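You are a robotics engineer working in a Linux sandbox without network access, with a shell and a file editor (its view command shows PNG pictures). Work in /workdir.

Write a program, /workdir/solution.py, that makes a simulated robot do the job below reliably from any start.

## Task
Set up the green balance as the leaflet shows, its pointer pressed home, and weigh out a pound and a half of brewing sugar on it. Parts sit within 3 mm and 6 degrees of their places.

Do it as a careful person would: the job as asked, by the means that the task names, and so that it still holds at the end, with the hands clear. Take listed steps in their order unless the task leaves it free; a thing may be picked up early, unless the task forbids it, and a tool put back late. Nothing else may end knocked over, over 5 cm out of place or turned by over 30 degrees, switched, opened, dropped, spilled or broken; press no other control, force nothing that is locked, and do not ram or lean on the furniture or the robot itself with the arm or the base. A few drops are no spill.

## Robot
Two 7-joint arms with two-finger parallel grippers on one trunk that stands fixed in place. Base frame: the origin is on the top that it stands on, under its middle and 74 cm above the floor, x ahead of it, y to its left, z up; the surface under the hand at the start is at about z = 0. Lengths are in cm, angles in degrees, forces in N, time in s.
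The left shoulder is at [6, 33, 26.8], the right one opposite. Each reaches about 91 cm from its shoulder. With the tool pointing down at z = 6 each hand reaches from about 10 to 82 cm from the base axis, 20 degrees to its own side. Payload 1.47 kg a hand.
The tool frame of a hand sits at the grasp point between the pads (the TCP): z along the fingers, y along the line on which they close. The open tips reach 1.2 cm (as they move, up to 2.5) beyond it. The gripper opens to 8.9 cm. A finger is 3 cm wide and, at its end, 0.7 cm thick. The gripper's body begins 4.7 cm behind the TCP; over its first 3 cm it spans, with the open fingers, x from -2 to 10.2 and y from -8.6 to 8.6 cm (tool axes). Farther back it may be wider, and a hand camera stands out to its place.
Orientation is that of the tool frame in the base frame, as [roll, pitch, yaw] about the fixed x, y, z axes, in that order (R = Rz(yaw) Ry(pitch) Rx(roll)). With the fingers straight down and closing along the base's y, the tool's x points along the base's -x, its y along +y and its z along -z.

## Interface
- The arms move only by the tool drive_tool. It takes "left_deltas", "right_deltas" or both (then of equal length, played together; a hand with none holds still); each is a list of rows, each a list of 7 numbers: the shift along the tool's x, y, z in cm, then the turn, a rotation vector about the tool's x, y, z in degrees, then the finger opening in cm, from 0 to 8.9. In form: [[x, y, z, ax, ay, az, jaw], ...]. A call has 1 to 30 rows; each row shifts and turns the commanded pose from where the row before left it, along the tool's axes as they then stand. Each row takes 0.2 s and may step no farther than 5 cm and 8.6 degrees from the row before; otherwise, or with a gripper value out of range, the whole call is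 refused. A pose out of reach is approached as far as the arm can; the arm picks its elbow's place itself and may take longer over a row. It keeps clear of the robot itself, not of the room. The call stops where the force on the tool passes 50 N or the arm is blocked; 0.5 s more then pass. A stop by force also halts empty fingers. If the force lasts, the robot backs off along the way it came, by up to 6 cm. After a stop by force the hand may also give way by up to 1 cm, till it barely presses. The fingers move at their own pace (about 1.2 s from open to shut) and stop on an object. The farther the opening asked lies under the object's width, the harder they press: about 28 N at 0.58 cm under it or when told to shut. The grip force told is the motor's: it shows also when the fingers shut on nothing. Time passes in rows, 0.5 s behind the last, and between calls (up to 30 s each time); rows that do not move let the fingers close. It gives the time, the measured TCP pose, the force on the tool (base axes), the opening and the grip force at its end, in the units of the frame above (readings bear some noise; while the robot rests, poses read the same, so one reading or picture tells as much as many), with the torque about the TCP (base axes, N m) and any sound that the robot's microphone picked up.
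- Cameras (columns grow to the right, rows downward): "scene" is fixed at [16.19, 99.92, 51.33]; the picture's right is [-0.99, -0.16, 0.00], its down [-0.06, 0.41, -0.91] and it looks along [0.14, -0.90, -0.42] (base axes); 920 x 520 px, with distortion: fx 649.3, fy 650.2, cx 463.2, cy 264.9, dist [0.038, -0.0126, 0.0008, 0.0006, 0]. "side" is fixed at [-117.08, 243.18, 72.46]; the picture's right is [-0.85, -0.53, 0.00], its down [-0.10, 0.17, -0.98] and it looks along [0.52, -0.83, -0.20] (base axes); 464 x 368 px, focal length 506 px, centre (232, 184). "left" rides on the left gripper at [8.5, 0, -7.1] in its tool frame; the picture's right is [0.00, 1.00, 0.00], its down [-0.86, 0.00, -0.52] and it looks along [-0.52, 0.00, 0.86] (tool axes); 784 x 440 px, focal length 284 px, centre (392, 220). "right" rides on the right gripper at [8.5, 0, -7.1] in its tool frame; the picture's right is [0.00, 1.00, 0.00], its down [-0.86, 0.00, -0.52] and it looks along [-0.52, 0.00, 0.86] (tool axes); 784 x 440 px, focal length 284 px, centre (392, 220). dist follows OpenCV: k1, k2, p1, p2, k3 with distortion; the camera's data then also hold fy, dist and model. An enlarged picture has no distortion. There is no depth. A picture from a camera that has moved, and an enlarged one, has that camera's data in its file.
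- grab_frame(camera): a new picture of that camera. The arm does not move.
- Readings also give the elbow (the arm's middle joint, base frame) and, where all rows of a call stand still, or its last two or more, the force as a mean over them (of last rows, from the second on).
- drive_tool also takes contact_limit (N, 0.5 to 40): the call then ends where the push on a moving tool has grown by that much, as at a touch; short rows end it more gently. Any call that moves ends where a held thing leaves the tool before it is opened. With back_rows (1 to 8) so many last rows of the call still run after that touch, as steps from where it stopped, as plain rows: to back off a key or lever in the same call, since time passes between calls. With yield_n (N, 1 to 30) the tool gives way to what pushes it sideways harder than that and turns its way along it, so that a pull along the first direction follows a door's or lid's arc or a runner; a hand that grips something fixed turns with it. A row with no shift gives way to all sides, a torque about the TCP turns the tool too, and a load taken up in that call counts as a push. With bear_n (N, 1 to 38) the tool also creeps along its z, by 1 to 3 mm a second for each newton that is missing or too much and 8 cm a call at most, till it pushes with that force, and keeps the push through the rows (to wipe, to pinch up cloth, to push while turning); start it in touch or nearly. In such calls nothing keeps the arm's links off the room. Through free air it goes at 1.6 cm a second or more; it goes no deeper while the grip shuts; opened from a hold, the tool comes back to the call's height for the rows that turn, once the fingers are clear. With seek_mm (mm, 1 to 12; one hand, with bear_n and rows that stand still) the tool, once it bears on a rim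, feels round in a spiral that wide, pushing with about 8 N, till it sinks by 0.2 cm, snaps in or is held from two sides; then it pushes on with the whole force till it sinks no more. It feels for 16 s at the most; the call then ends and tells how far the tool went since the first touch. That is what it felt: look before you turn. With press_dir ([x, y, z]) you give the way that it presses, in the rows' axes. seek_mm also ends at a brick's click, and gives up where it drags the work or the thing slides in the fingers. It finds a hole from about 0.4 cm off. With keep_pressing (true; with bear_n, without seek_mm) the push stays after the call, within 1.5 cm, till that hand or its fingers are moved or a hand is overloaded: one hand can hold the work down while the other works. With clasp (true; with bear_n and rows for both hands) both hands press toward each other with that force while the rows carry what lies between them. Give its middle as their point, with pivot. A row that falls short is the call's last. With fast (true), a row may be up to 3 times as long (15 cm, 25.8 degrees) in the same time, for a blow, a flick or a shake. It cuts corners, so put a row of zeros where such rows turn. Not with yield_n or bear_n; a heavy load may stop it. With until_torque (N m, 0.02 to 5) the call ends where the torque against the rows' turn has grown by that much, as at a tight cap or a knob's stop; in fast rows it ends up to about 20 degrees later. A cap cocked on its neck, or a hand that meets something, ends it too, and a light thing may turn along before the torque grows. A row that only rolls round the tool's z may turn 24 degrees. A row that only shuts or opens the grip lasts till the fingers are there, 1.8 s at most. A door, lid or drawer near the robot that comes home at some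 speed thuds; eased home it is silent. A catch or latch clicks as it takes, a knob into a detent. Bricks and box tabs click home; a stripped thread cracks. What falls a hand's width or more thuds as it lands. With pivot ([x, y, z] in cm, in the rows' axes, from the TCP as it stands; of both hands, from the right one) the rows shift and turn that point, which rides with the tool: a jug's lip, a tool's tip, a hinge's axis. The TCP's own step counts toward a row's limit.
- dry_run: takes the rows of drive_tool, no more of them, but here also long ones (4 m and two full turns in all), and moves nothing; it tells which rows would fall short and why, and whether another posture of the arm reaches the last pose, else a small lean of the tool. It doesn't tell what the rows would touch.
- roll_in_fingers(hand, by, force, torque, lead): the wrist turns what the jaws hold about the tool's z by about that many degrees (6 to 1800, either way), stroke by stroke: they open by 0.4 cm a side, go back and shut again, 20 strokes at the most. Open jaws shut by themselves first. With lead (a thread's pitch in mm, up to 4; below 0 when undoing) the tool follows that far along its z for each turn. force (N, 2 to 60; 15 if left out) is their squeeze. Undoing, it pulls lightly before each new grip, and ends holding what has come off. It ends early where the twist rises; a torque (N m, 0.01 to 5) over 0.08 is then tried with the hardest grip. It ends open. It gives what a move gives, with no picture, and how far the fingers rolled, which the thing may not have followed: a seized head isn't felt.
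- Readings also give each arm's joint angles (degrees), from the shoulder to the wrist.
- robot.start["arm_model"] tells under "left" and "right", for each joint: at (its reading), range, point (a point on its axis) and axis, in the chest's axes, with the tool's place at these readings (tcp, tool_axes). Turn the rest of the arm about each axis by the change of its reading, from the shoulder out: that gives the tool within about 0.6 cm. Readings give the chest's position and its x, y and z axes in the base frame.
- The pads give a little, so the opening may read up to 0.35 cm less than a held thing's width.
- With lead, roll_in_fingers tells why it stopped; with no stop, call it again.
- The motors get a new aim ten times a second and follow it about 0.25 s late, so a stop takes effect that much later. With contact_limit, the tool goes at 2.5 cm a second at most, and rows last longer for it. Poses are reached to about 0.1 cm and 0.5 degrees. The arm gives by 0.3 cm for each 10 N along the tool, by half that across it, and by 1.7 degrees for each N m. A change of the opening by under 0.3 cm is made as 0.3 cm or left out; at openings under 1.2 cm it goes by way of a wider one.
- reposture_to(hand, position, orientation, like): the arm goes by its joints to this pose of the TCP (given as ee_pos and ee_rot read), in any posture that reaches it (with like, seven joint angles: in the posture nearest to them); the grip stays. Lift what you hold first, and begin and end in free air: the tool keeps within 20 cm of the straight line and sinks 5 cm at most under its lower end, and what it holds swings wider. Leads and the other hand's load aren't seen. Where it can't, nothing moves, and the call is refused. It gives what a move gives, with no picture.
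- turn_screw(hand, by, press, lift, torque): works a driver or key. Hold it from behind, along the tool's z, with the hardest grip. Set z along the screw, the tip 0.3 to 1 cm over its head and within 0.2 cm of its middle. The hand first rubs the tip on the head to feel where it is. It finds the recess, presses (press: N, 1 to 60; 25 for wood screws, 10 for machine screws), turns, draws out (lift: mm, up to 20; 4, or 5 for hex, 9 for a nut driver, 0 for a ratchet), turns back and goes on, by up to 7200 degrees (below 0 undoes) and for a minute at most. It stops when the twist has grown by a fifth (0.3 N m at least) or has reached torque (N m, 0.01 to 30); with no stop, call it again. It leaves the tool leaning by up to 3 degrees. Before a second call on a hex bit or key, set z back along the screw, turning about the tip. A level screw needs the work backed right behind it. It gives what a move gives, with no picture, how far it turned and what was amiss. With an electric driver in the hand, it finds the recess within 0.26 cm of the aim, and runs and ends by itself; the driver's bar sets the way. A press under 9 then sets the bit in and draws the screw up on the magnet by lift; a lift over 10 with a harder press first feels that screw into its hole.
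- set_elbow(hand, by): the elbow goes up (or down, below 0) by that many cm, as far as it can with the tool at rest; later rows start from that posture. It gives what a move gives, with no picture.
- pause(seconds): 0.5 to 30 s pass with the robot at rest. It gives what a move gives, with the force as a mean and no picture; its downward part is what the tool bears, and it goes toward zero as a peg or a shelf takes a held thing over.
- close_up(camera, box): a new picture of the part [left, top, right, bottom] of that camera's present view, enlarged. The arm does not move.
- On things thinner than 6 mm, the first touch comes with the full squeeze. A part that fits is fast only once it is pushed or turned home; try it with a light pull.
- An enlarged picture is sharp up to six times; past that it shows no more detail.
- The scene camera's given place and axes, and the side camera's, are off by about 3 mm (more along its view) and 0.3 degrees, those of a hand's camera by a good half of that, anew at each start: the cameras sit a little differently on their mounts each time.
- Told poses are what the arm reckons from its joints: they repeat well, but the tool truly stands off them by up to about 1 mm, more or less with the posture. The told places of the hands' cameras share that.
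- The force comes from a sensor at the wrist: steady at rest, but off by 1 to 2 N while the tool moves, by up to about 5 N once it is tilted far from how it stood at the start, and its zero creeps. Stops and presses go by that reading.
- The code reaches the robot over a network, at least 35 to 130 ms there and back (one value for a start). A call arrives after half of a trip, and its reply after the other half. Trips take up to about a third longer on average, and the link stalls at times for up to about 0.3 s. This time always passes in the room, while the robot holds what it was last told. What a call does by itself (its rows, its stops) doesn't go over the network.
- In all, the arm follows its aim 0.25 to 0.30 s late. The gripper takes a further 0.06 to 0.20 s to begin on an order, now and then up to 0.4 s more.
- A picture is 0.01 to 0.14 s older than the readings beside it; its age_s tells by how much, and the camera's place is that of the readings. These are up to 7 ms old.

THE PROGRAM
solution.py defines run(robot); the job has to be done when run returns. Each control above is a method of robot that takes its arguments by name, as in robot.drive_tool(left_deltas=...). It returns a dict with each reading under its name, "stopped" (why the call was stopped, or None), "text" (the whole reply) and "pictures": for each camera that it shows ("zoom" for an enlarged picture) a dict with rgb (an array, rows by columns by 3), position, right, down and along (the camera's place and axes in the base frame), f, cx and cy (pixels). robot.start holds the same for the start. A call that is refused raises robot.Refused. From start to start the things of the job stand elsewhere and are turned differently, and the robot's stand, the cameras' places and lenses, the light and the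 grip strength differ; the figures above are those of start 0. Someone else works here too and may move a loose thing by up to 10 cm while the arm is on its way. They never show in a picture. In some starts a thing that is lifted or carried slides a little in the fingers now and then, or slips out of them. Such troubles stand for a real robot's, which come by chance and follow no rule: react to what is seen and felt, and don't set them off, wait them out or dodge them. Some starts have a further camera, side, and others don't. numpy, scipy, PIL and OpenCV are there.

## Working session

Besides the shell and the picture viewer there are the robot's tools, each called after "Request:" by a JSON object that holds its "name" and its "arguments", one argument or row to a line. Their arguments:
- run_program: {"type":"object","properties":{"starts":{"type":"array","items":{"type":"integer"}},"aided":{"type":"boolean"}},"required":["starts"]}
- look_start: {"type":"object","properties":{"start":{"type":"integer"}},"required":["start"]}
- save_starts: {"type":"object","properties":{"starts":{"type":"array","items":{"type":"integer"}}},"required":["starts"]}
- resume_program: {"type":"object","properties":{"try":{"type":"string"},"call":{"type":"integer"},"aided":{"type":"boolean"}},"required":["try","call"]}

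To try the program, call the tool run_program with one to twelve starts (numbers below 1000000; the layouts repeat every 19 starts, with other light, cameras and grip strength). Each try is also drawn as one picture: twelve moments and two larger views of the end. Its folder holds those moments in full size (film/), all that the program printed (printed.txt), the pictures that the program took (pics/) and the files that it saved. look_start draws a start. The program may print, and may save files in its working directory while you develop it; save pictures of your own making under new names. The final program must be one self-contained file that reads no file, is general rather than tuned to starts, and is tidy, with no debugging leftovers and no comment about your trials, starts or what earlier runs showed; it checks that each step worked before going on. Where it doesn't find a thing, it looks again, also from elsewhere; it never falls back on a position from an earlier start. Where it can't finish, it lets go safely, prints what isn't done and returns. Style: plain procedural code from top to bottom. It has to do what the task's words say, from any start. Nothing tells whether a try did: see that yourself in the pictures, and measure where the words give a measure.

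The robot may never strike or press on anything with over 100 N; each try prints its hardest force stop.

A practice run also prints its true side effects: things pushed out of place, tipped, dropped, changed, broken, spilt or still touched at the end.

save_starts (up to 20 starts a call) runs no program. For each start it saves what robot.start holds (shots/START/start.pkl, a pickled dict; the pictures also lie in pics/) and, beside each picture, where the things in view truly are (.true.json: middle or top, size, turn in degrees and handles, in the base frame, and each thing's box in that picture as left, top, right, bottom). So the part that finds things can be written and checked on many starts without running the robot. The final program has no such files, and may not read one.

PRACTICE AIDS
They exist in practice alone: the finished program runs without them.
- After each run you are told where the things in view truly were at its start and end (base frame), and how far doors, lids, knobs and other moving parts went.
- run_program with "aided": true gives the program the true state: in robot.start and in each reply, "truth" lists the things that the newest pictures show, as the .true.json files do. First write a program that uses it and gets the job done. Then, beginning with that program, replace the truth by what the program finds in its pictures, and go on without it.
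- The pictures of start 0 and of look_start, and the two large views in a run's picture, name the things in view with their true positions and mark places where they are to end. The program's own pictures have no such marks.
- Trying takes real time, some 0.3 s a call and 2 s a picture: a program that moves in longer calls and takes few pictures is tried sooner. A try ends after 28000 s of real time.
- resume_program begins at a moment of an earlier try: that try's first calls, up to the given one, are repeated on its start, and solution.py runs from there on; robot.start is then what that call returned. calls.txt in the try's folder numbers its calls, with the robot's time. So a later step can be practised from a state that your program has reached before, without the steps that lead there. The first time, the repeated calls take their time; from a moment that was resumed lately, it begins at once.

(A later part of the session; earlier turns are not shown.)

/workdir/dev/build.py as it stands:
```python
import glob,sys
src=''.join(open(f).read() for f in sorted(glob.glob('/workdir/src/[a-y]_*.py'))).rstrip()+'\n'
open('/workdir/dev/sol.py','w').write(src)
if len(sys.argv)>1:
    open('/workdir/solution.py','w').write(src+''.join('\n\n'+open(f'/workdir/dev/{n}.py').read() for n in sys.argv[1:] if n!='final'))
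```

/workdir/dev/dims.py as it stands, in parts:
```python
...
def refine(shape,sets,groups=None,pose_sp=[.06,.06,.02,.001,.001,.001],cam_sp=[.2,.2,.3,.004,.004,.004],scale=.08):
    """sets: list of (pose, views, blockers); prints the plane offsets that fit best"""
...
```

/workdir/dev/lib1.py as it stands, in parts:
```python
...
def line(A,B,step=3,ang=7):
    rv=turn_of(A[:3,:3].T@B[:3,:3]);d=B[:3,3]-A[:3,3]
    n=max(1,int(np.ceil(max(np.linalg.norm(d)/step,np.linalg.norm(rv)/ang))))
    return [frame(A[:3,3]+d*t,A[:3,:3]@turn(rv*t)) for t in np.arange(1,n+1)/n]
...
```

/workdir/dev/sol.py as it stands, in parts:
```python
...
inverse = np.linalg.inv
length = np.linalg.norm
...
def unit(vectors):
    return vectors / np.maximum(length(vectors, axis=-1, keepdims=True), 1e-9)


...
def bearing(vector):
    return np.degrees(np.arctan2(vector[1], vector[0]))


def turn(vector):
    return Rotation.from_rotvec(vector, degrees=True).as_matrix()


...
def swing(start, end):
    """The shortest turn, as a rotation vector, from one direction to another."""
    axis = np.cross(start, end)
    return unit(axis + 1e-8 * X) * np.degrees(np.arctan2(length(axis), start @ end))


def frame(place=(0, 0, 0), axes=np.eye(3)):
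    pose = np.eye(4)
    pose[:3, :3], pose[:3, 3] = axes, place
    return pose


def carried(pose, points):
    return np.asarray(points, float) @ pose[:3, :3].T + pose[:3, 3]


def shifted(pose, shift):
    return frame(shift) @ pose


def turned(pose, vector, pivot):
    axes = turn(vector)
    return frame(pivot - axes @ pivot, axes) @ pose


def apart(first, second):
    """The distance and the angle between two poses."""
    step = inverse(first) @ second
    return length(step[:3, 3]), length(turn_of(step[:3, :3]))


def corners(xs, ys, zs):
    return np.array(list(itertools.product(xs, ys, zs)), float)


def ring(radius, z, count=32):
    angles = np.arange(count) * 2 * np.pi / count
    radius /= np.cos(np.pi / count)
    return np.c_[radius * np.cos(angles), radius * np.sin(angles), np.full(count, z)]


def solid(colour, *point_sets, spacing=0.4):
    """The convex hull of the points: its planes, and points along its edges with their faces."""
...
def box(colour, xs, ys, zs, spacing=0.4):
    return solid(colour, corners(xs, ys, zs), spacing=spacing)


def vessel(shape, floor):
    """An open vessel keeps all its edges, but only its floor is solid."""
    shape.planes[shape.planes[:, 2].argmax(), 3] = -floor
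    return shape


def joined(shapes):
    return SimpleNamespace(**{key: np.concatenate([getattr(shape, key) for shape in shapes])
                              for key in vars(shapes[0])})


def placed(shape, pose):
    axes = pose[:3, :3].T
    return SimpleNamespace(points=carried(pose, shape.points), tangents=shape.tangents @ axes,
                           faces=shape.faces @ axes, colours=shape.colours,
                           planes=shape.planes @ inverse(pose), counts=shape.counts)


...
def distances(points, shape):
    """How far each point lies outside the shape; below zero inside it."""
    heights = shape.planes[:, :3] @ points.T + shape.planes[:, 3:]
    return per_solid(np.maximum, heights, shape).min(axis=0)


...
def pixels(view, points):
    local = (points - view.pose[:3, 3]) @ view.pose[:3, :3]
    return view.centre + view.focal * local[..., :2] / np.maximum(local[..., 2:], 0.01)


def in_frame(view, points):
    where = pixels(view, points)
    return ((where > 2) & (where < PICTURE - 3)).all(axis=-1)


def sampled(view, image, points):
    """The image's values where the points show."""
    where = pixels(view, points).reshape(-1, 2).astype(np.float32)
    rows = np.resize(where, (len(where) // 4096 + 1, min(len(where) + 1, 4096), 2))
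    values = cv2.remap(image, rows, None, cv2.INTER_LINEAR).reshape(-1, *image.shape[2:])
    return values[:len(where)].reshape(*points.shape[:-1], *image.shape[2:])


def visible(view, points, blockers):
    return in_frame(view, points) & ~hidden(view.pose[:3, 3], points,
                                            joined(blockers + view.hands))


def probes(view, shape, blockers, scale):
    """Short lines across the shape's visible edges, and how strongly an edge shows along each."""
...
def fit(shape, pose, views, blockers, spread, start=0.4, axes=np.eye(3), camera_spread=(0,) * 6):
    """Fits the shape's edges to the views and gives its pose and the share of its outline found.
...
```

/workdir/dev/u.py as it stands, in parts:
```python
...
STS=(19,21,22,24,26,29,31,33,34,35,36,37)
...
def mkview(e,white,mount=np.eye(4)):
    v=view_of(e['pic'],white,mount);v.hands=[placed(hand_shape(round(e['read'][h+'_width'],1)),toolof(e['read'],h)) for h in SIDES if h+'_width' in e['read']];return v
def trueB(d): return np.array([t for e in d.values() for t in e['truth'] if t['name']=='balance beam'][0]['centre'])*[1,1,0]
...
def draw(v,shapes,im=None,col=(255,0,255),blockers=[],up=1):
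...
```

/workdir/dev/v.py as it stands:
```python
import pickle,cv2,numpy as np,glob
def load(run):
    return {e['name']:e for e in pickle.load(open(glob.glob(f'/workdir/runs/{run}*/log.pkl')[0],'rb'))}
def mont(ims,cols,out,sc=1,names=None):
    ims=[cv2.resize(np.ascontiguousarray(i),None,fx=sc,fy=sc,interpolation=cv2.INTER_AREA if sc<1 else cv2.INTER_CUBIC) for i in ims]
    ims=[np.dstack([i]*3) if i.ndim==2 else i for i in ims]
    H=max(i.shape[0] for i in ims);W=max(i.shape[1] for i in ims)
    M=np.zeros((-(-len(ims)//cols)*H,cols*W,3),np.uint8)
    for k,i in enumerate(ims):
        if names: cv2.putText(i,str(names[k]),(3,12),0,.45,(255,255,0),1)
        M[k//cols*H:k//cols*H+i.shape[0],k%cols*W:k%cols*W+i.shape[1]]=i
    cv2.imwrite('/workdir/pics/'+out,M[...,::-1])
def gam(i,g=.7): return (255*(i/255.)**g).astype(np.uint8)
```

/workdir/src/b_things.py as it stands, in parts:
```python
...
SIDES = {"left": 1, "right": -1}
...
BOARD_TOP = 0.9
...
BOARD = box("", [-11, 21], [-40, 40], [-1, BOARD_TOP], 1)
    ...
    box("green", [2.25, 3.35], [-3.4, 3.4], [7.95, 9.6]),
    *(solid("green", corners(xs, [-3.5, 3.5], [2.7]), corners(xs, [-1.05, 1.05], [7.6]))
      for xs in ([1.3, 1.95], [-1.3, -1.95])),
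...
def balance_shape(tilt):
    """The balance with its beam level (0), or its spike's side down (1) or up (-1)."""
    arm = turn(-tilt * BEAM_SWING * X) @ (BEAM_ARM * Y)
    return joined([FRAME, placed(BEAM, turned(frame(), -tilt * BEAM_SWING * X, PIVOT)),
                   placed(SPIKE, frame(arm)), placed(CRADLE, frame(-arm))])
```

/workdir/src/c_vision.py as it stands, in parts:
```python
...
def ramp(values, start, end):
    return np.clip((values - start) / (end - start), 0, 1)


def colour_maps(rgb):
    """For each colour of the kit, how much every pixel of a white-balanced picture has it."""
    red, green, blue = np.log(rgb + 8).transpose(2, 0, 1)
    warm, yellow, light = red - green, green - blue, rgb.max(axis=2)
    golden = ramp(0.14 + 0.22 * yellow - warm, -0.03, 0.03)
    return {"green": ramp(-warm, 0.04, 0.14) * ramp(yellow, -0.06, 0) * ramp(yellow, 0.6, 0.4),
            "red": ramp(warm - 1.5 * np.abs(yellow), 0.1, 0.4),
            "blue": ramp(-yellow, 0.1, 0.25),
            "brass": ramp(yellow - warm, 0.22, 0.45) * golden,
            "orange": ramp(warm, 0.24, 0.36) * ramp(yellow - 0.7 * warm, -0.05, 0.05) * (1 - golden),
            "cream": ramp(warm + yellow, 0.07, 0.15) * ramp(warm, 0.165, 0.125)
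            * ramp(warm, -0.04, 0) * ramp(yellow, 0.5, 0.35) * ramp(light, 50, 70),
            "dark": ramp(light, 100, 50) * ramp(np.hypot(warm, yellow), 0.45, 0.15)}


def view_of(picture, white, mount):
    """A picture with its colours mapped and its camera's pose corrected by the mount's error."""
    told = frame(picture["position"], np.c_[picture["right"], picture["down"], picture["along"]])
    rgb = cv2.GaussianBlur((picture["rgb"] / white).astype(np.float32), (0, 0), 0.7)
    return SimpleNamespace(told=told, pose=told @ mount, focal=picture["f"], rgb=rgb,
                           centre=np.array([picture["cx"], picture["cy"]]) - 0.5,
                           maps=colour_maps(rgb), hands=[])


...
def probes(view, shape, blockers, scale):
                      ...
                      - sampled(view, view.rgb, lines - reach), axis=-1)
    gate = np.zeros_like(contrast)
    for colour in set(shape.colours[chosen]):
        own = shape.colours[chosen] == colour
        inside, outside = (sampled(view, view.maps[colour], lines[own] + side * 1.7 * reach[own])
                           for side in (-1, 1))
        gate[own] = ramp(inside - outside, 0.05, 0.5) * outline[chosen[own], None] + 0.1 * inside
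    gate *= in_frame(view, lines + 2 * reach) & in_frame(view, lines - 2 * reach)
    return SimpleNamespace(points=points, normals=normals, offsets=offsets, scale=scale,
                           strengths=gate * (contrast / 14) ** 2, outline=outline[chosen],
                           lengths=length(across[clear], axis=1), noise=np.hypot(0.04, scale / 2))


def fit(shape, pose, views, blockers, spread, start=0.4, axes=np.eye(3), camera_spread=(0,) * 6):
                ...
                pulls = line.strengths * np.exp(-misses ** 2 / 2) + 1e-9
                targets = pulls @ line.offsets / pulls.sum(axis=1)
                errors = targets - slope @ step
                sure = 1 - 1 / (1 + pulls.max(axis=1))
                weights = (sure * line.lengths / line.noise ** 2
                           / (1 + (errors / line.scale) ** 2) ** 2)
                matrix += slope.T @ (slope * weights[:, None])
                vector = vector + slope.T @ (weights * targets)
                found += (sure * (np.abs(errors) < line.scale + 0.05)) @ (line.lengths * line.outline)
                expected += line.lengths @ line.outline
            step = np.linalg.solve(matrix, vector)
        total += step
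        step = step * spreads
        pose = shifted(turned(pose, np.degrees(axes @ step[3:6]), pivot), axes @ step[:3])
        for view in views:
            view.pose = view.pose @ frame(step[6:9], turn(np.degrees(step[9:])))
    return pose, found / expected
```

View /workdir/pics/m1.png

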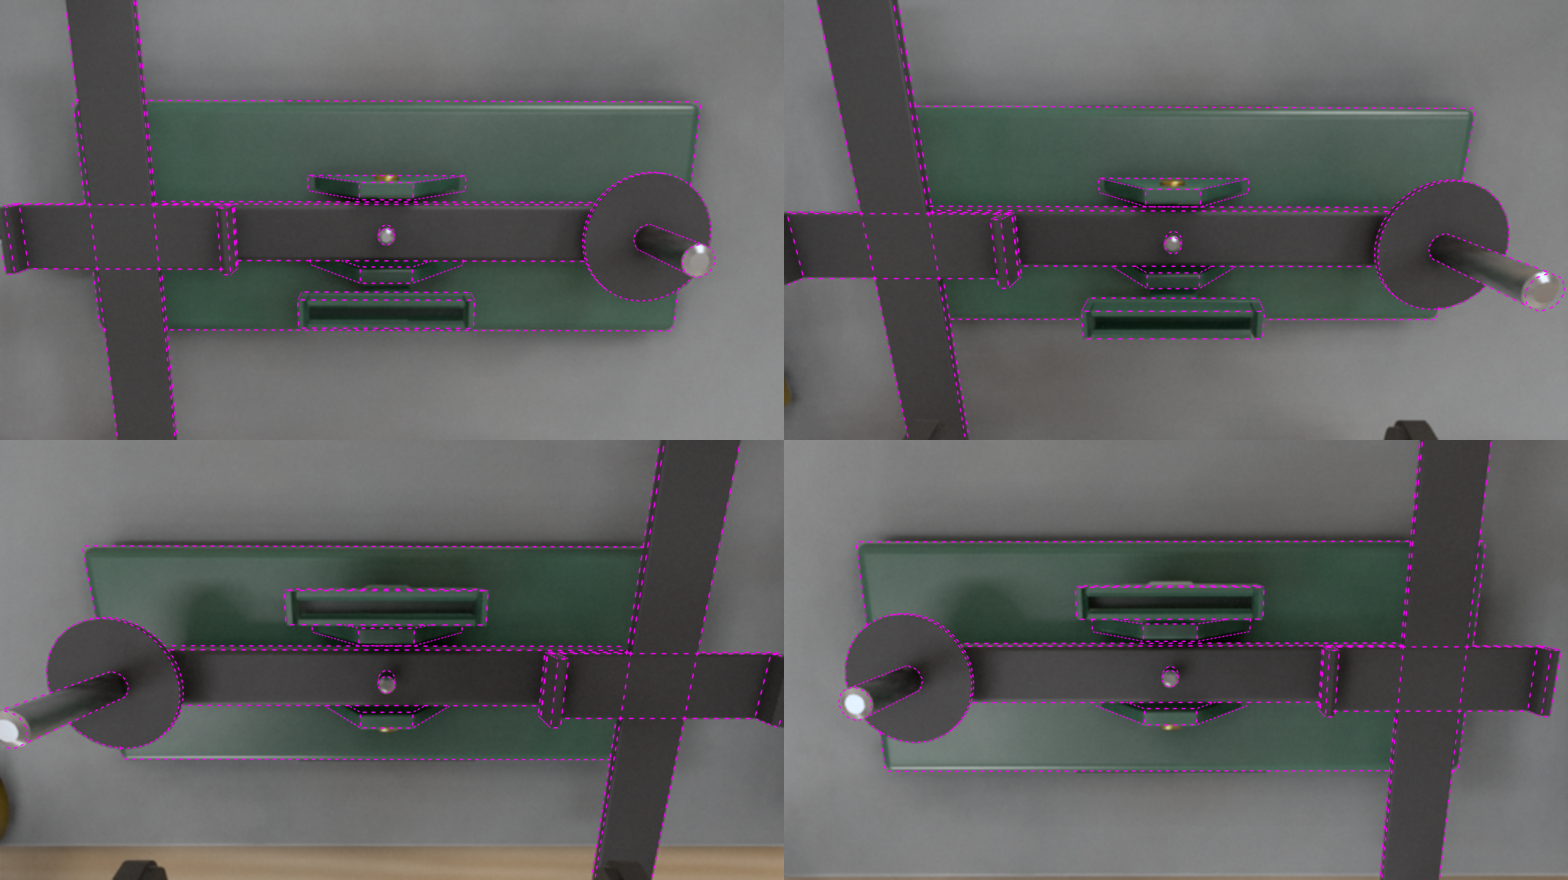

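```bash
cd /workdir && sed -i 's/\[-3.5, 3.5\], \[2.7\]/[-3.2, 3.2], [2.7]/' src/b_things.py && cat >> src/b_things.py <<'E'
def grip(point, closing, width, depths, cost=0.0):
    """Where a part may be taken: the jaws close along `closing`, their tips `depths` past `point`."""
    return SimpleNamespace(point=np.array(point, float), closing=closing, width=width,
                           depths=depths, cost=cost)


def patch(points, normal, colour, share):
    """A stretch of a part's surface, and the share of it that has the colour."""
    return SimpleNamespace(points=points + 0.05 * normal, normal=normal, colour=colour, share=share)


def kind(shape, grips=(), turns=range(0, 360, 15), rests=(Z, X), flips=(), patches=()):
    """A sort of part: the turns about its axis that change nothing, which of its directions may
    point up at rest, and the flips that only its patches tell apart."""
    low, high = shape.points.min(axis=0), shape.points.max(axis=0)
    return SimpleNamespace(shape=shape, colour=shape.colours[0], middle=(low + high) / 2,
                           size=high - low, grips=grips, turns=turns, rests=rests, flips=flips,
                           patches=patches)


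def spokes(step, span=180):
    return [turn(angle * Z) @ Y for angle in range(0, span, step)]


def disc(radii, z):
    return np.vstack([ring(radius, z, 48) for radius in radii])


def weight_kind(radius, height):
    radii = np.linspace(0.9, radius - 0.4, 8)
    return kind(solid("dark", ring(radius, 0), ring(radius, height)),
                [grip(height / 2 * Z, spoke, 2 * radius, (0.5, 0.9)) for spoke in spokes(15)],
                flips=[180 * Y], patches=[patch(disc(radii, height), Z, "cream", 0.12),
                                          patch(disc(radii, 0), -Z, "cream", 0.0)])


def pack_kind(colour, height):
    patches = [patch(disc([1.6, 1.9], height), Z, colour, 0.0),
               patch(disc([1.6, 1.9], 0), -Z, colour, 1.0)]
    for side in spokes(90, 360):
        row = 2.65 * side + np.outer(np.linspace(-2.2, 2.2, 20), np.cross(Z, side))
        patches += [patch(row + 0.67 * height * Z, side, colour, 0.0),
                    patch(row + 0.33 * height * Z, side, colour, 0.8)]
    grips = [grip(z * Z, spoke, 5.3, (1.5, 0.5), cost) for spoke in spokes(90)
             for z, cost in ((height - 2.2, 0), (height / 2 + 1.5, 0.2), (2.5, 1))]
    return kind(box(colour, [-2.65, 2.65], [-2.65, 2.65], [0, height]), grips, (0, 90, 180, 270),
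                (Z, X, Y), [180 * Y], patches)


def plate_kind():
    quarters = [angle * X for angle in (90, 180, 270)]
    patches = []
    for side in (-1, 1):
        scale = corners([0.2 * side], np.linspace(-2, 2, 60), np.linspace(3.2, 5.4, 16))
        patches += [patch(carried(turned(frame(), quarter, 2.9 * Z), scale), side * X, "dark", share)
                    for quarter, share in zip([0 * X] + quarters, (0.14, 0.07, 0.0, 0.07))]
    grips = [grip((0, 0, 4.0), X, 0.4, (1.0, 0.2, 1.8)), grip((0, 0, 4.2), Y, 6.0, (0.9, 0.4, 0.13), 1.5),
             *(grip(point, X, 0.4, (0.8, 0.0), 1) for point in ((0, 1.5, 3.8), (0, -1.5, 3.8), (0, 0, 1.6)))]
    return kind(box("cream", [-0.2, 0.2], [-3, 3], [0, 5.8]), grips, (0, 180), (X,), quarters, patches)


def pointer_kind():
    shape = joined([solid("red", ring(0.72, 0, 16), ring(0.72, 1.62, 16), ring(0.27, 2.12, 16), spacing=0.2),
                    solid("red", ring(0.27, 2.12, 16), ring(0.08, 5.6, 16), spacing=0.2)])
    return kind(shape, [grip(1.1 * Z, spoke, 1.4, (0.6, 0.2)) for spoke in spokes(30)])


def dish_kind():
    return kind(vessel(solid("brass", ring(4.6, 0), ring(4.6, 1.7)), 0.4),
                [grip(4.43 * spoke + 1.1 * Z, spoke, 0.55, (0.5, 0.1, -0.2)) for spoke in spokes(15, 360)],
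                rests=(Z,))


def pan_kind():
    rounded = [ring(0.6, z, 12) + corner for z in (0, 3) for corner in corners([-9.05, 9.05], [-3.05, 3.05], [0])]
    grips = [grip((x, 0, 2), Y, 7.4, (0.6, 0.1), abs(x) / 10) for x in (-3.5, 0, 3.5)]
    grips += [grip((x, y, 2), Y, 0.3, (0.6, 0.1), 2) for x in (-3.5, 0, 3.5) for y in (-3.55, 3.55)]
    return kind(vessel(solid("brass", *rounded), 0.4), grips, (0, 180), (Z,))


E
cat > src/d_search.py <<'E'
# ---------------------------------------------------------------------------------------------
# Finding things in pictures
# ---------------------------------------------------------------------------------------------

def bodies(state, *but):
    """The balance and the things whose places are known, as they stand."""
    return [placed(balance_shape(beam_tilt(state)), state.balance)] + [
        placed(thing.kind.shape, thing.pose) for thing in state.things
        if thing.pose is not None and not any(thing is other for other in but)]


def beam_tilt(state):
    return 0


def ground(state, points):
    """The height of the board or the table under the points."""
    local = carried(inverse(state.balance), points) * [1, 1, 0]
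    return BOARD_TOP * (distances(local, BOARD) < 0)


def at_rest(state, sort, pose):
    """The pose set flat on the board or the table, if that is how the part lies; else None."""
    middle = carried(pose, sort.middle)
    if len(sort.turns) > 4:
        pose = pose @ frame(axes=turn(bearing(pose[2]) * Z))
    for up in [*sort.rests, *-np.array(sort.rests)]:
        tilt = swing(pose[:3, :3] @ up, Z)
        level = turned(pose, tilt, middle)
        drop = carried(level, sort.shape.points)[:, 2].min() - ground(state, middle[None])[0]
        if np.radians(length(tilt)) * sort.size.max() < 0.55 and abs(drop) < 0.3:
            return shifted(level, -drop * Z)
    return None


def refined(state, thing, pose, views, start=0.4):
    """The thing's pose fitted to the views, and the share of its outline that they show."""
    shape, blockers = thing.kind.shape, bodies(state, thing)
    pose, support = fit(shape, pose, views, blockers, (1, 1, 0.5, 10, 10, 20), start)
    level = at_rest(state, thing.kind, pose)
    if level is not None:
        return fit(shape, level, views, blockers, (1, 1, 0, 0, 0, 20), 0.12)
    return pose, support


def coloured_spots(state, thing, views):
    """Clusters of points in space that have the thing's colour in most views that show them."""
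    step = 0.4 if thing.kind.size.min() < 1.5 else 0.7
    axes = [np.arange(low, high, step) for low, high in ((-28, 42), (-63, 52), (0.3, 18))]
    grid = np.stack(np.meshgrid(*axes, indexing="ij"), axis=-1)
    points = carried(state.balance, grid.reshape(-1, 3)).astype(np.float32)
    maps = [cv2.dilate(view.maps[thing.kind.colour], np.ones((2, 2))) for view in views]
    votes = np.array([sampled(view, image, points) > 0.5 for view, image in zip(views, maps)])
    chosen = np.flatnonzero(votes.sum(axis=0) >= 2)
    framed = np.array([in_frame(view, points[chosen]) for view in views])
    chosen = chosen[votes[:, chosen].sum(axis=0) >= 0.4 * framed.sum(axis=0)]
    known = bodies(state, thing) + [placed(LEAFLET, state.balance), placed(BOARD, state.balance)]
    filled = np.zeros(len(points), bool)
    for batch in np.array_split(chosen, len(chosen) // 3000 + 1):
        batch = batch[distances(points[batch], joined(known[:-1])) > 0.3]
        seen = np.array([visible(view, points[batch], known) for view in views])
        count = (seen & votes[:, batch]).sum(axis=0)
        filled[batch] = (count >= 2) & (count >= 0.7 * seen.sum(axis=0))
    labels = ndimage.label(filled.reshape(grid.shape[:3]), np.ones((3, 3, 3)))[0].ravel()
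    sizes = np.bincount(labels[filled], minlength=1)
    return [points[labels == label] for label in np.argsort(-sizes)[:8] if sizes[label] >= 4]


def rough_pose(state, sort, spot, views, up):
    """The pose near the spot that best covers the part's colour, with `up` upward or anyhow."""
    random = state.random
    picks = random.choice(len(sort.shape.points), 60)
    edge = sort.shape.points[picks] - sort.middle
    inner = edge * random.uniform(0.6, 0.9, (60, 1))
    outer = edge + 0.9 * unit(sort.shape.faces[picks].sum(axis=1))
    count = 600
    middles = spot[random.choice(len(spot), count)].astype(float)
    if up is None:
        axes, free = Rotation.random(count, random).as_matrix(), np.ones(3)
    else:
        axes, free = turn(np.outer(random.uniform(0, 360, count), Z)) @ turn(swing(up, Z)), Z
    for wobble in (1.0, 0.7, 0.4, 0.2):
        middles = middles + random.normal(0, 0.6 * wobble, (count, 3))
        axes = turn(random.normal(0, 12 * wobble, (count, 3)) * free) @ axes
        if up is not None:
            middles[:, 2] = ground(state, middles) + sort.size @ up / 2
        inside, outside = (middles[:, None] + points @ axes.transpose(0, 2, 1) for points in (inner, outer))
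        scores = sum(sampled(view, view.maps[sort.colour], inside).mean(axis=1)
                     - 0.5 * sampled(view, view.maps[sort.colour], outside).mean(axis=1) for view in views)
        best = np.repeat(np.argsort(-scores)[:count // 20], 20)
        middles, axes = middles[best], axes[best]
    return frame(middles[0] - axes[0] @ sort.middle, axes[0])


def right_way_up(state, thing, pose, views):
    """Of the poses with the same outline, the one whose print agrees with the views."""
    options = [pose] + [pose @ turned(frame(), flip, thing.kind.middle) for flip in thing.kind.flips]
    errors = np.zeros(len(options))
    for (index, option), area, view in itertools.product(enumerate(options), thing.kind.patches, views):
        points = carried(option, area.points)
        facing = unit(view.pose[:3, 3] - points[0]) @ option[:3, :3] @ area.normal
        seen = visible(view, points, bodies(state, thing)) if facing > 0.2 else np.zeros(1)
        if seen.mean() > 0.6:
            share = sampled(view, view.maps[area.colour], points[seen]).mean()
            errors[index] += (share - area.share) ** 2 * facing * view.focal
    return options[np.argmin(errors - [0.01 * option[2, 2] for option in options])]


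def search(state, thing, views):
    """Looks for the thing all over the views; gives its pose, or None."""
    best, most = None, 0.0
    for spot in coloured_spots(state, thing, views):
        near = [view for view in views if in_frame(view, spot.mean(axis=0))]
        near = sorted(near, key=lambda view: length(view.pose[:3, 3] - spot[0]) / view.focal)[:4]
        for up in (*thing.kind.rests[:2], None):
            pose, support = refined(state, thing, rough_pose(state, thing.kind, spot, near, up), near)
            DBG.append((len(spot), carried(pose, thing.kind.middle), pose[2, 2], support))
            if support > most:
                best, most = pose, support
    return right_way_up(state, thing, best, views) if most > 0.4 else None

DBG = []
LEAFLET = solid("", corners([22.2, 42], [-22.3, 22.3], [0]), corners([22.2], [-22.3, 22.3], [1.2]),
                corners([36.5, 42], [-22.3, 22.3], [26.5]), spacing=1)


E
cat >> dev/u.py <<'E'
NAMES=[('granulated',pack_kind('blue',9.6))]+[('brewing',pack_kind('orange',11.8))]*3+[('brass pan',pan_kind()),('dish',dish_kind()),('one-pound',weight_kind(2.9,2.5)),('half-pound weight',weight_kind(2.3,2)),('quarter',weight_kind(1.8,1.7)),('pointer',pointer_kind()),('plate',plate_kind())]
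E
cat > dev/t_search.py <<'E'
from u import *
cal=pickle.load(open('cal.pkl','rb'));ims=[]
for st in (list(map(int,sys.argv[1:])) or STS):
    d=load(f'007_start{st}');B=trueB(d)
    vs=[mkview(d[f'{h}_sur{k}'],*cal[st,h][:2]) for h in SIDES for k in range(3)]
    S=SimpleNamespace(balance=frame(B),things=[SimpleNamespace(name=n,kind=k,pose=None) for n,k in NAMES],random=np.random.default_rng(0))
    T=[t for e in d.values() for t in e['truth']];print('==',st)
    for th in S.things:
        sol.DBG.clear();t0=time.time();th.pose=search(S,th,vs);tt=[t for t in T if th.name in t['name']]
        near=lambda c:min(tt,key=lambda t:length(t['centre']-c))
        good=[x[3] for x in sol.DBG if length(near(x[1])['centre']-x[1])<.35];bad=[x[3] for x in sol.DBG if length(near(x[1])['centre']-x[1])>=.35]
        s='%-9s good %.2f x%d bad %.2f n%d %.0fs'%(th.name[:9],max(good+[0]),len(good),max(bad+[0]),len(sol.DBG),time.time()-t0)
        if th.pose is not None:
            c=carried(th.pose,th.kind.middle);t=near(c);s+=' %s tilt %.0f/%s'%(c-t['centre'],np.degrees(np.arccos(np.clip(th.pose[2,2],-1,1))),t['tilt'])
        print(s)
    ims+=[draw(vs[k],bodies(S)+[placed(LEAFLET,S.balance)]) for k in(1,4)]
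mont(ims[:6],2,'m1.png')
E
cd dev && python t_search.py 19 37 34
```

```text
== 19
granulate good 0.00 x0 bad 0.61 n6 1s [ 0.41 -0.28 -0.21] tilt 7/0
brewing   good 0.77 x6 bad 0.62 n24 4s [-0.04  0.    0.  ] tilt 0/0
brewing   good 0.79 x4 bad 0.62 n24 4s [-0.    0.05  0.  ] tilt 0/0
brewing   good 0.78 x5 bad 0.62 n24 3s [0.03 0.1  0.  ] tilt 0/0
brass pan good 0.64 x1 bad 0.59 n16 3s [-0.06 -0.17 -0.18] tilt 5/0
dish      good 0.93 x1 bad 0.95 n16 3s [-0.01  0.09  0.68] tilt 11/0
one-pound good 0.86 x3 bad 0.77 n24 5s [0.11 0.01 0.07] tilt 18/0
half-poun good 0.00 x0 bad 0.84 n24 5s [ 0.06  0.17 -0.4 ] tilt 9/23
quarter   good 0.88 x2 bad 0.77 n24 5s [ 0.05  0.05 -0.05] tilt 0/0
pointer   good 0.79 x2 bad 0.50 n3 1s [ 0.03 -0.01  0.03] tilt 90/89
plate     good 0.93 x1 bad 0.65 n16 22s [ 0.11 -0.02  0.03] tilt 89/0
== 37
granulate good 0.00 x0 bad 0.62 n9 1s [ 0.35 -0.13 -0.15] tilt 6/0
brewing   good 0.73 x4 bad 0.65 n24 4s [0.08 0.02 0.  ] tilt 0/0
brewing   good 0.83 x4 bad 0.68 n24 3s [ 0.09  0.05 -0.3 ] tilt 0/0
brewing   good 0.78 x4 bad 0.64 n24 3s [0.1  0.08 0.  ] tilt 0/0
brass pan good 0.00 x0 bad 0.66 n16 3s [-0.34 -0.29 -1.45] tilt 30/0
dish      good 0.93 x2 bad 0.45 n16 2s [-0.11  0.11 -0.05] tilt 0/0
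one-pound good 0.80 x1 bad 0.79 n24 4s [-0.01  0.08  0.05] tilt 0/0
half-poun good 0.83 x2 bad 0.77 n24 4s [-0.09  0.13  0.  ] tilt 0/0
quarter   good 0.88 x2 bad 0.81 n24 3s [-0.05  0.06  0.11] tilt 28/0
pointer   good 0.79 x1 bad 0.72 n3 1s [0.01 0.04 0.03] tilt 90/89
plate     good 0.00 x0 bad 0.70 n16 22s [ 7.19  6.74 -1.04] tilt 36/0
== 34
granulate good 0.57 x3 bad 0.62 n12 2s [ 0.94 -0.41  0.08] tilt 15/0
brewing   good 0.84 x5 bad 0.57 n21 3s [0.02 0.04 0.  ] tilt 0/0
brewing   good 0.85 x6 bad 0.40 n24 3s [0.   0.05 0.  ] tilt 0/0
brewing   good 0.85 x6 bad 0.39 n24 3s [0.   0.05 0.  ] tilt 0/0
brass pan good 0.00 x0 bad 0.53 n16 3s [-0.32 -0.14 -0.45] tilt 10/9
dish      good 0.95 x2 bad 0.33 n16 3s [-0.1   0.06 -0.05] tilt 0/0
one-pound good 0.89 x2 bad 0.79 n24 5s [-0.01  0.04  0.05] tilt 0/0
half-poun good 0.91 x2 bad 0.78 n24 5s [-0.   -0.01  0.05] tilt 37/0
quarter   good 0.90 x1 bad 0.74 n24 6s [-0.03  0.02 -0.05] tilt 0/0
pointer   good 0.80 x2 bad 0.62 n3 2s [0.02 0.   0.03] tilt 90/90
plate     good 0.00 x0 bad 0.62 n16 21s [ 7.01 -0.57 -2.26] tilt 43/0
```

```bash
cd /workdir && python - <<'E'
p='src/c_vision.py';s=open(p).read()
s=s.replace('''    return SimpleNamespace(points=points, normals=normals, offsets=offsets, scale=scale,
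                           strengths=gate * (contrast / 14) ** 2, outline=outline[chosen],''','''    strengths = gate * (contrast / 14) ** 2
    strengths *= strengths == ndimage.maximum_filter1d(strengths, 3, mode="constant", cval=np.inf)
    return SimpleNamespace(points=points, normals=normals, offsets=offsets, scale=scale,
                           strengths=strengths, outline=outline[chosen],''')
s=s.replace("found += (sure * (np.abs(errors) < line.scale + 0.05)) @ (line.lengths * line.outline)","found += (sure * np.exp(-(errors / (0.6 * line.scale + 0.06)) ** 2)) @ (line.lengths * line.outline)")
open(p,'w').write(s)
E
cd dev && cat > t_maps.py <<'E'
from u import *
cal=pickle.load(open('cal.pkl','rb'));ims=[]
COL=dict(green=(0,255,0),red=(255,0,0),blue=(0,80,255),brass=(255,255,0),orange=(255,128,0),cream=(255,255,255),dark=(160,0,160))
for st,n in((37,'left_sur0'),(37,'right_sur1'),(34,'left_sur1')):
    d=load(f'007_start{st}');v=mkview(d[n],*cal[st,n.split('_')[0]][:2])
    ims+=[gam(np.clip(v.rgb,0,255),.8)[:330,100:684],np.clip(sum(v.maps[k][...,None]*c for k,c in COL.items()),0,255).astype(np.uint8)[:330,100:684]]
mont(ims,2,'m1.png',1.3)
E
python t_maps.py
```

```text
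(no output)
```

View /workdir/pics/m1.png

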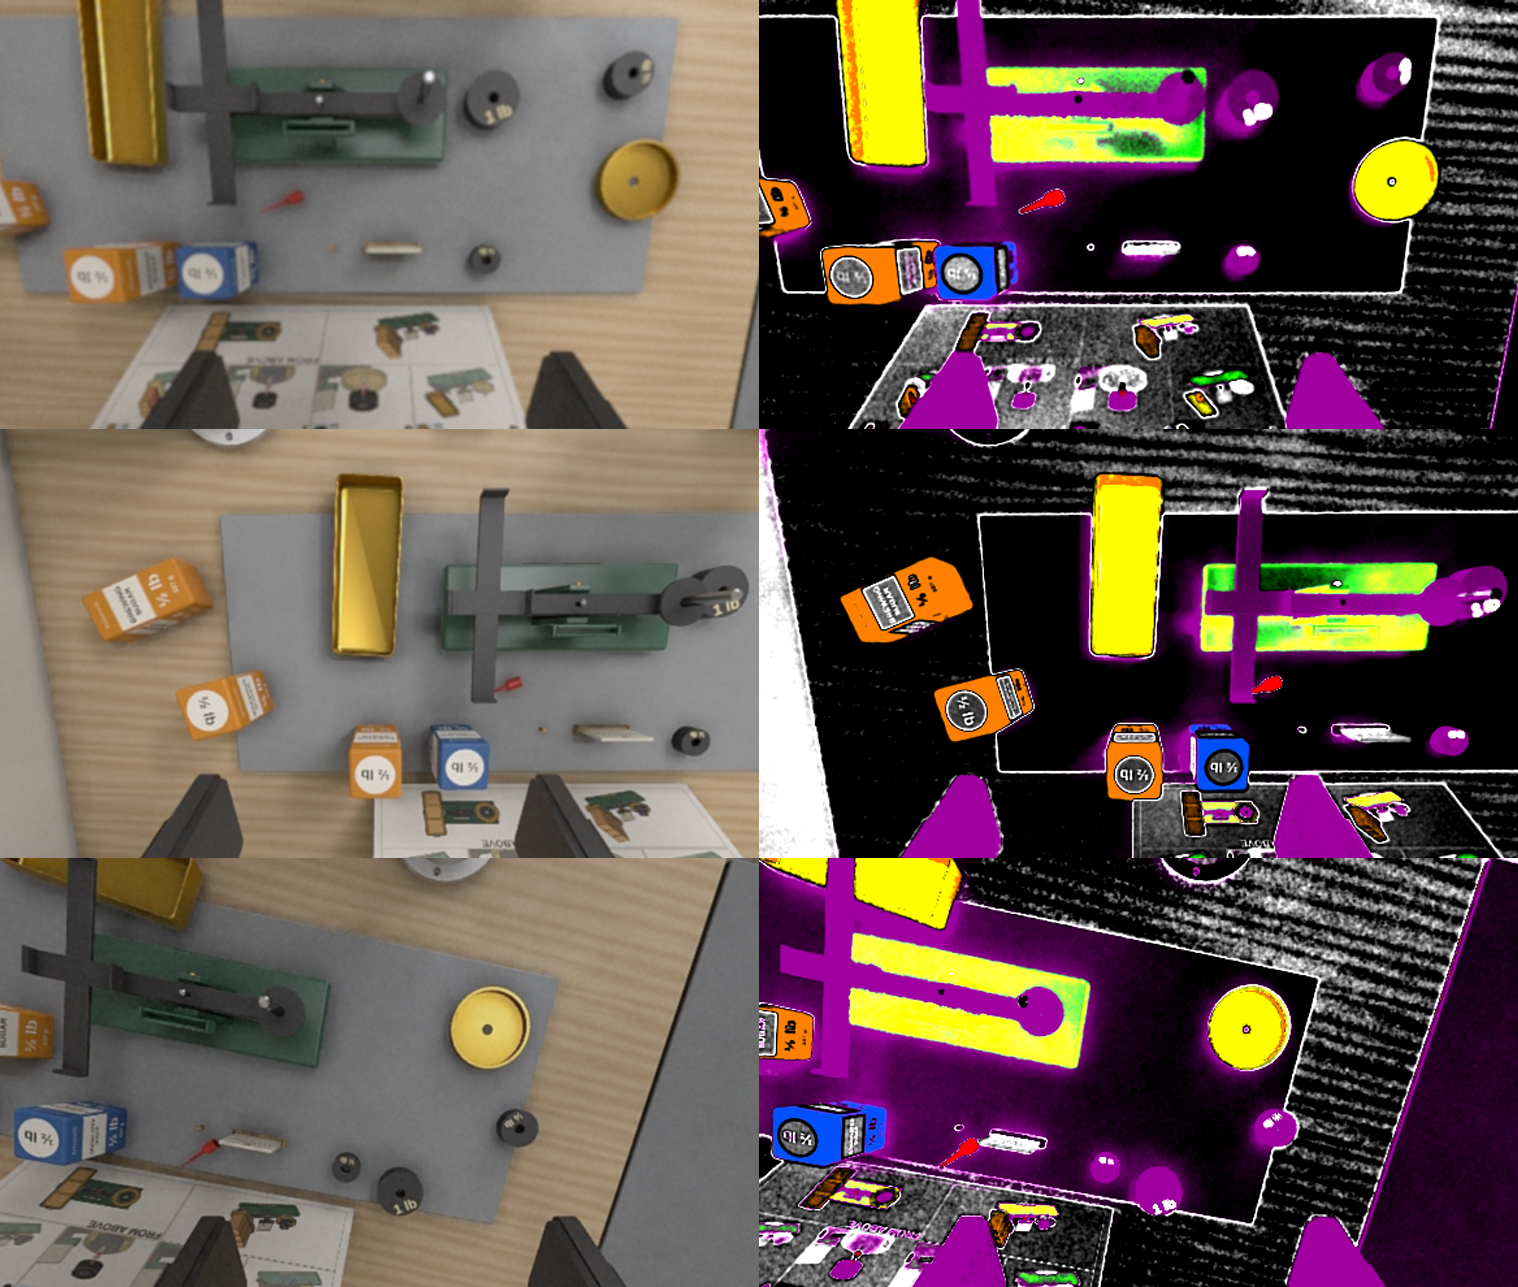

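```bash
cd /workdir && python - <<'E'
p='src/c_vision.py';s=open(p).read()
a=s.index('    golden = ramp');b=s.index('def view_of')
s=s[:a]+'''    light = light / np.percentile(rgb[::4, ::4, 1], 65)
    golden = ramp(0.12 + 0.25 * yellow - warm, -0.03, 0.03)
    wooden = cv2.dilate(ramp(warm, 0.115, 0.15), np.ones((4, 4)))
    return {"green": ramp(-warm, 0.03, 0.12) * ramp(yellow, -0.06, 0) * ramp(yellow, 0.45, 0.3),
            "red": ramp(warm - 1.5 * np.abs(yellow), 0.1, 0.4),
            "blue": ramp(-yellow, 0.1, 0.25),
            "brass": ramp(yellow - np.maximum(warm, 0), 0.24, 0.45) * golden,
            "orange": ramp(warm, 0.24, 0.36) * ramp(yellow - 0.7 * warm, -0.05, 0.05) * (1 - golden),
            "cream": ramp(warm + yellow, 0.07, 0.15) * ramp(warm, -0.04, 0) * (1 - wooden)
            * ramp(yellow, 0.5, 0.35) * ramp(light, 0.5, 0.7),
            "dark": ramp(light, 0.9, 0.5) * ramp(np.hypot(warm, yellow), 0.4, 0.12)}


'''+s[b:]
open(p,'w').write(s)
E
cd dev && cat >> u.py <<'E'
def truepose(t,k):
    R=turn(Z*(t['yaw']+(90 if k.size[0]!=k.size[1] and abs(k.size[0]-k.size[1])>1 else 0)))
    return frame(t['centre']-R@k.middle,R)
E
cat > t_dims.py <<'E'
from dims import *
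cal=pickle.load(open('cal.pkl','rb'));sets={};sz={}
for st in STS[:9]:
    d=load(f'007_start{st}');B=trueB(d)
    vs=[mkview(d[f'{h}_sur{k}'],*cal[st,h][:2]) for h in SIDES for k in range(3)]
    T={(t['name'],tuple(np.round(t['centre']))):t for e in d.values() for t in e['truth']}.values()
    S=SimpleNamespace(balance=frame(B),things=[SimpleNamespace(name=n,kind=k,pose=truepose(t,k)) for n,k in dict(NAMES).items() for t in T if n in t['name'] and t['tilt']==0 and not sz.setdefault(n,set()).add(tuple(t['size']))])
    for th in S.things: sets.setdefault(th.name,[]).append((th.pose,vs,bodies(S,th)))
for n,s in sets.items():
    print(n,sz[n]);refine(dict(NAMES)[n].shape,s,groups=1 if 'pan' in n else None,pose_sp=[.1,.1,.02,.001,.001,.01],cam_sp=[.02]*3+[.0005]*3,scale=.15)
E
python t_dims.py | awk '{printf "%s | ", $0} /rms/{print ""}'
```

```text
granulated {(5.3, 5.3, 9.6)} | rms 0.056 | 
(0, (-1.0, 0.0, 0.0, -2.65)) -0.152 (0.035) | (0, (0.0, -1.0, 0.0, -2.65)) -0.122 (0.033) | (0, (0.0, 0.0, -1.0, 0.0)) -0.124 (0.036) | (0, (0.0, 0.0, 1.0, -9.6)) +0.019 (0.029) | (0, (0.0, 1.0, 0.0, -2.65)) -0.098 (0.033) | (0, (1.0, 0.0, 0.0, -2.65)) -0.129 (0.036) | brewing {(5.3, 5.3, 11.8)} | rms 0.056 | 
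(0, (-1.0, 0.0, 0.0, -2.65)) -0.096 (0.022) | (0, (0.0, -1.0, 0.0, -2.65)) -0.116 (0.022) | (0, (0.0, 0.0, -1.0, 0.0)) -0.271 (0.023) | (0, (0.0, 0.0, 1.0, -11.8)) -0.017 (0.019) | (0, (0.0, 1.0, 0.0, -2.65)) -0.085 (0.022) | (0, (1.0, 0.0, 0.0, -2.65)) -0.097 (0.022) | brass pan {(7.4, 19.4, 3.0)} | rms 0.058 | 
(0, (-1.0, 0.0, 0.0, -9.67)) -0.062 (0.029) | (0, (-0.97, 0.26, 0.0, -10.13)) -0.088 (0.049) | (0, (0.0, -1.0, 0.0, -3.67)) -0.115 (0.018) | (0, (0.0, 0.0, -1.0, 0.0)) -0.174 (0.035) | (0, (0.0, 1.0, 0.0, -3.67)) -0.092 (0.019) | (0, (1.0, 0.0, 0.0, -9.67)) -0.068 (0.031) | dish {(9.2, 9.2, 1.7)} | rms 0.059 | 
(0, 'side') -0.026 (0.007) | (0, (0.0, 0.0, -1.0, 0.0)) -0.051 (0.034) | one-pound {(5.8, 5.8, 2.5)} | rms 0.049 | 
(0, 'side') -0.012 (0.009) | (0, (0.0, 0.0, -1.0, 0.0)) -0.134 (0.033) | (0, (0.0, 0.0, 1.0, -2.5)) +0.070 (0.032) | quarter {(3.6, 3.6, 1.7)} | rms 0.051 | 
(0, 'side') -0.001 (0.011) | (0, (0.0, 0.0, -1.0, 0.0)) -0.069 (0.037) | (0, (0.0, 0.0, 1.0, -1.7)) +0.004 (0.033) | plate {(6.0, 0.4, 5.8)} | rms 0.047 | 
(0, (-1.0, 0.0, 0.0, -0.2)) -0.052 (0.036) | (0, (0.0, -1.0, 0.0, -3.0)) -0.032 (0.047) | (0, (0.0, 1.0, 0.0, -3.0)) -0.052 (0.046) | (0, (1.0, 0.0, 0.0, -0.2)) +0.010 (0.033) | half-pound weight {(4.6, 4.6, 2.0)} | rms 0.048 | 
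(0, 'side') -0.005 (0.012) | (0, (0.0, 0.0, -1.0, 0.0)) -0.095 (0.042) | (0, (0.0, 0.0, 1.0, -2.0)) +0.059 (0.039) | 
```

```bash
cd /workdir && grep -h -E "==|grip" runs/006_start30/log.txt | cut -c1-40 | paste - - ; python - <<'E'
p='src/b_things.py';s=open(p).read()
s=s.replace('2.65','2.55').replace('spoke, 5.3,','spoke, 5.1,').replace('[-9.05, 9.05], [-3.05, 3.05]','[-9, 9], [-3, 3]').replace('Y, 7.4,','Y, 7.2,').replace('(-3.55, 3.55)','(-3.5, 3.5)')
open(p,'w').write(s)
E
cd dev && python t_search.py 19 37 34
```

```text
== plate	grip 0.4 26.1 [45.5, 12.5, 3.8]
== dish	grip 0.56 27.5 [24.1, 30.2, 1.8]
== one-pound	grip 5.8 28.0 [39.0, 27.5, 2.1]
== half-pound weight	grip 4.6 27.7 [35.3, 43.1, 1.9]
== brass pan	grip 7.4 27.9 [30.4, -16.6, 2.4]
== brewing	grip 5.32 27.3 [27.4, -25.4, 6.8]
== brewing	grip 5.28 16.5 [47.5, -16.5, 6.8]
== brewing	grip 5.32 17.1 [50.7, -29.4, 6.8]
== 19
granulate good 0.00 x0 bad 0.52 n6 1s [ 0.33 -0.25 -0.03] tilt 6/0
brewing   good 0.61 x5 bad 0.48 n24 6s [0.03 0.04 0.  ] tilt 0/0
brewing   good 0.66 x5 bad 0.40 n24 6s [0.01 0.05 0.  ] tilt 0/0
brewing   good 0.65 x4 bad 0.49 n24 6s [0.01 0.05 0.  ] tilt 0/0
brass pan good 0.54 x2 bad 0.24 n4 2s [ 0.01 -0.13 -0.03] tilt 2/0
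dish      good 0.64 x1 bad 0.68 n4 2s [0.01 0.11 0.37] tilt 16/0
one-pound good 0.68 x2 bad 0.29 n24 8s [0.1  0.07 0.05] tilt 0/0
half-poun good 0.52 x1 bad 0.65 n24 6s [12.92 -5.35  0.2 ] tilt 77/23
quarter   good 0.71 x2 bad 0.45 n24 5s [ 0.06  0.05 -0.05] tilt 0/0
pointer   good 0.59 x1 bad 0.26 n3 2s [ 0.05 -0.02  0.03] tilt 90/89
plate     good 0.00 x0 bad 0.64 n16 13s [0.28 0.25 0.59] tilt 10/0
== 37
granulate good 0.50 x3 bad 0.33 n9 1s [ 0.24 -0.19  0.01] tilt 5/0
brewing   good 0.58 x6 bad 0.39 n24 3s [0.03 0.11 0.  ] tilt 0/0
brewing   good 0.66 x5 bad 0.47 n24 4s [0.   0.12 0.  ] tilt 0/0
brewing   good 0.65 x4 bad 0.28 n24 3s [-0.01  0.12  0.  ] tilt 0/0
brass pan good 0.48 x1 bad 0.51 n4 1s [-0.21  0.24  0.4 ] tilt 12/0
dish      good 0.60 x2 bad 0.23 n4 1s [-0.13  0.08 -0.05] tilt 0/0
one-pound good 0.00 x0 bad 0.46 n24 5s [ 26.73 -28.75   2.56] tilt 68/0
half-poun good 0.69 x2 bad 0.38 n24 5s [-0.09  0.12  0.  ] tilt 0/0
quarter   good 0.67 x2 bad 0.40 n24 4s [-0.05  0.06 -0.05] tilt 0/0
pointer   good 0.55 x1 bad 0.42 n3 1s [0.03 0.03 0.03] tilt 90/89
plate     good 0.74 x1 bad 0.35 n16 14s [0.08 0.17 0.05] tilt 86/0
== 34
granulate good 0.49 x2 bad 0.45 n12 2s [0.01 0.04 0.  ] tilt 0/0
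brewing   good 0.64 x5 bad 0.31 n24 5s [0.03 0.02 0.  ] tilt 0/0
brewing   good 0.62 x7 bad 0.41 n24 5s [0.03 0.04 0.  ] tilt 0/0
brewing   good 0.62 x7 bad 0.31 n24 5s [0.03 0.04 0.  ] tilt 0/0
brass pan good 0.00 x0 bad 0.36 n8 2s
dish      good 0.70 x2 bad 0.19 n8 2s [-0.09  0.05 -0.05] tilt 0/0
one-pound good 0.73 x2 bad 0.49 n24 5s [-0.01  0.04  0.05] tilt 0/0
half-poun good 0.79 x2 bad 0.45 n24 4s [-0.04  0.05  0.  ] tilt 0/0
quarter   good 0.74 x1 bad 0.69 n24 4s [-0.02  0.02 -0.05] tilt 0/0
pointer   good 0.59 x2 bad 0.35 n3 1s [ 0.03 -0.    0.03] tilt 90/90
plate     good 0.64 x1 bad 0.29 n16 14s [ 0.05 -0.03  0.11] tilt 91/0
```

```bash
cd /workdir && python - <<'E'
p='src/b_things.py';s=open(p).read()
s=s.replace('spoke, 5.1,','spoke, 5.3,').replace('Y, 7.2,','Y, 7.4,')
open(p,'w').write(s)
E
cd dev && cat >> u.py <<'E'
def crop(v,P,r,n=260):
    c=pixels(v,np.array(P,float));px=((P-v.pose[:3,3])@v.pose[:3,2])/v.focal;k=n/2/(r/px)
    M=np.array([[k,0,n/2-k*c[0]],[0,k,n/2-k*c[1]]]);w=SimpleNamespace(**vars(v));w.rgb=cv2.warpAffine(v.rgb,M,(n,n),flags=cv2.INTER_CUBIC);w.focal=v.focal*k;w.centre=v.centre*k+M[:,2];return w
def shot(v,body,bl,r,n=260,scale=.2):
    w=crop(v,body.points.mean(0),r,n);im=draw(w,[body],blockers=bl+v.hands);l=probes(v,body,bl,scale)
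    for i,j in zip(*np.nonzero(l.strengths>.5)):
        p=pixels(w,l.points[i]+l.normals[i]*l.offsets[j]);cv2.circle(im,tuple((p*16).astype(int)),16,(0,255,0) if l.strengths[i,j]>2 else (0,160,255),-1,cv2.LINE_AA,4)
    return im
E
cat > t_show.py <<'E'
from u import *
cal=pickle.load(open('cal.pkl','rb'));ims=[]
for st,n,r in((19,'granulated',7),(19,'dish',7),(37,'brass pan',12),(19,'plate',5),(37,'one-pound',5)):
    d=load(f'007_start{st}');B=trueB(d);k=dict(NAMES)[n]
    vs=[mkview(d[f'{h}_sur{k}'],*cal[st,h][:2]) for h in SIDES for k in range(3)]
    t=[t for e in d.values() for t in e['truth'] if n in t['name']][0];body=placed(k.shape,truepose(t,k))
    ims+=[shot(v,body,[placed(balance_shape(0),frame(B))],r) for v in vs]
mont(ims,6,'m1.png')
E
python t_show.py
```

```text
(no output)
```

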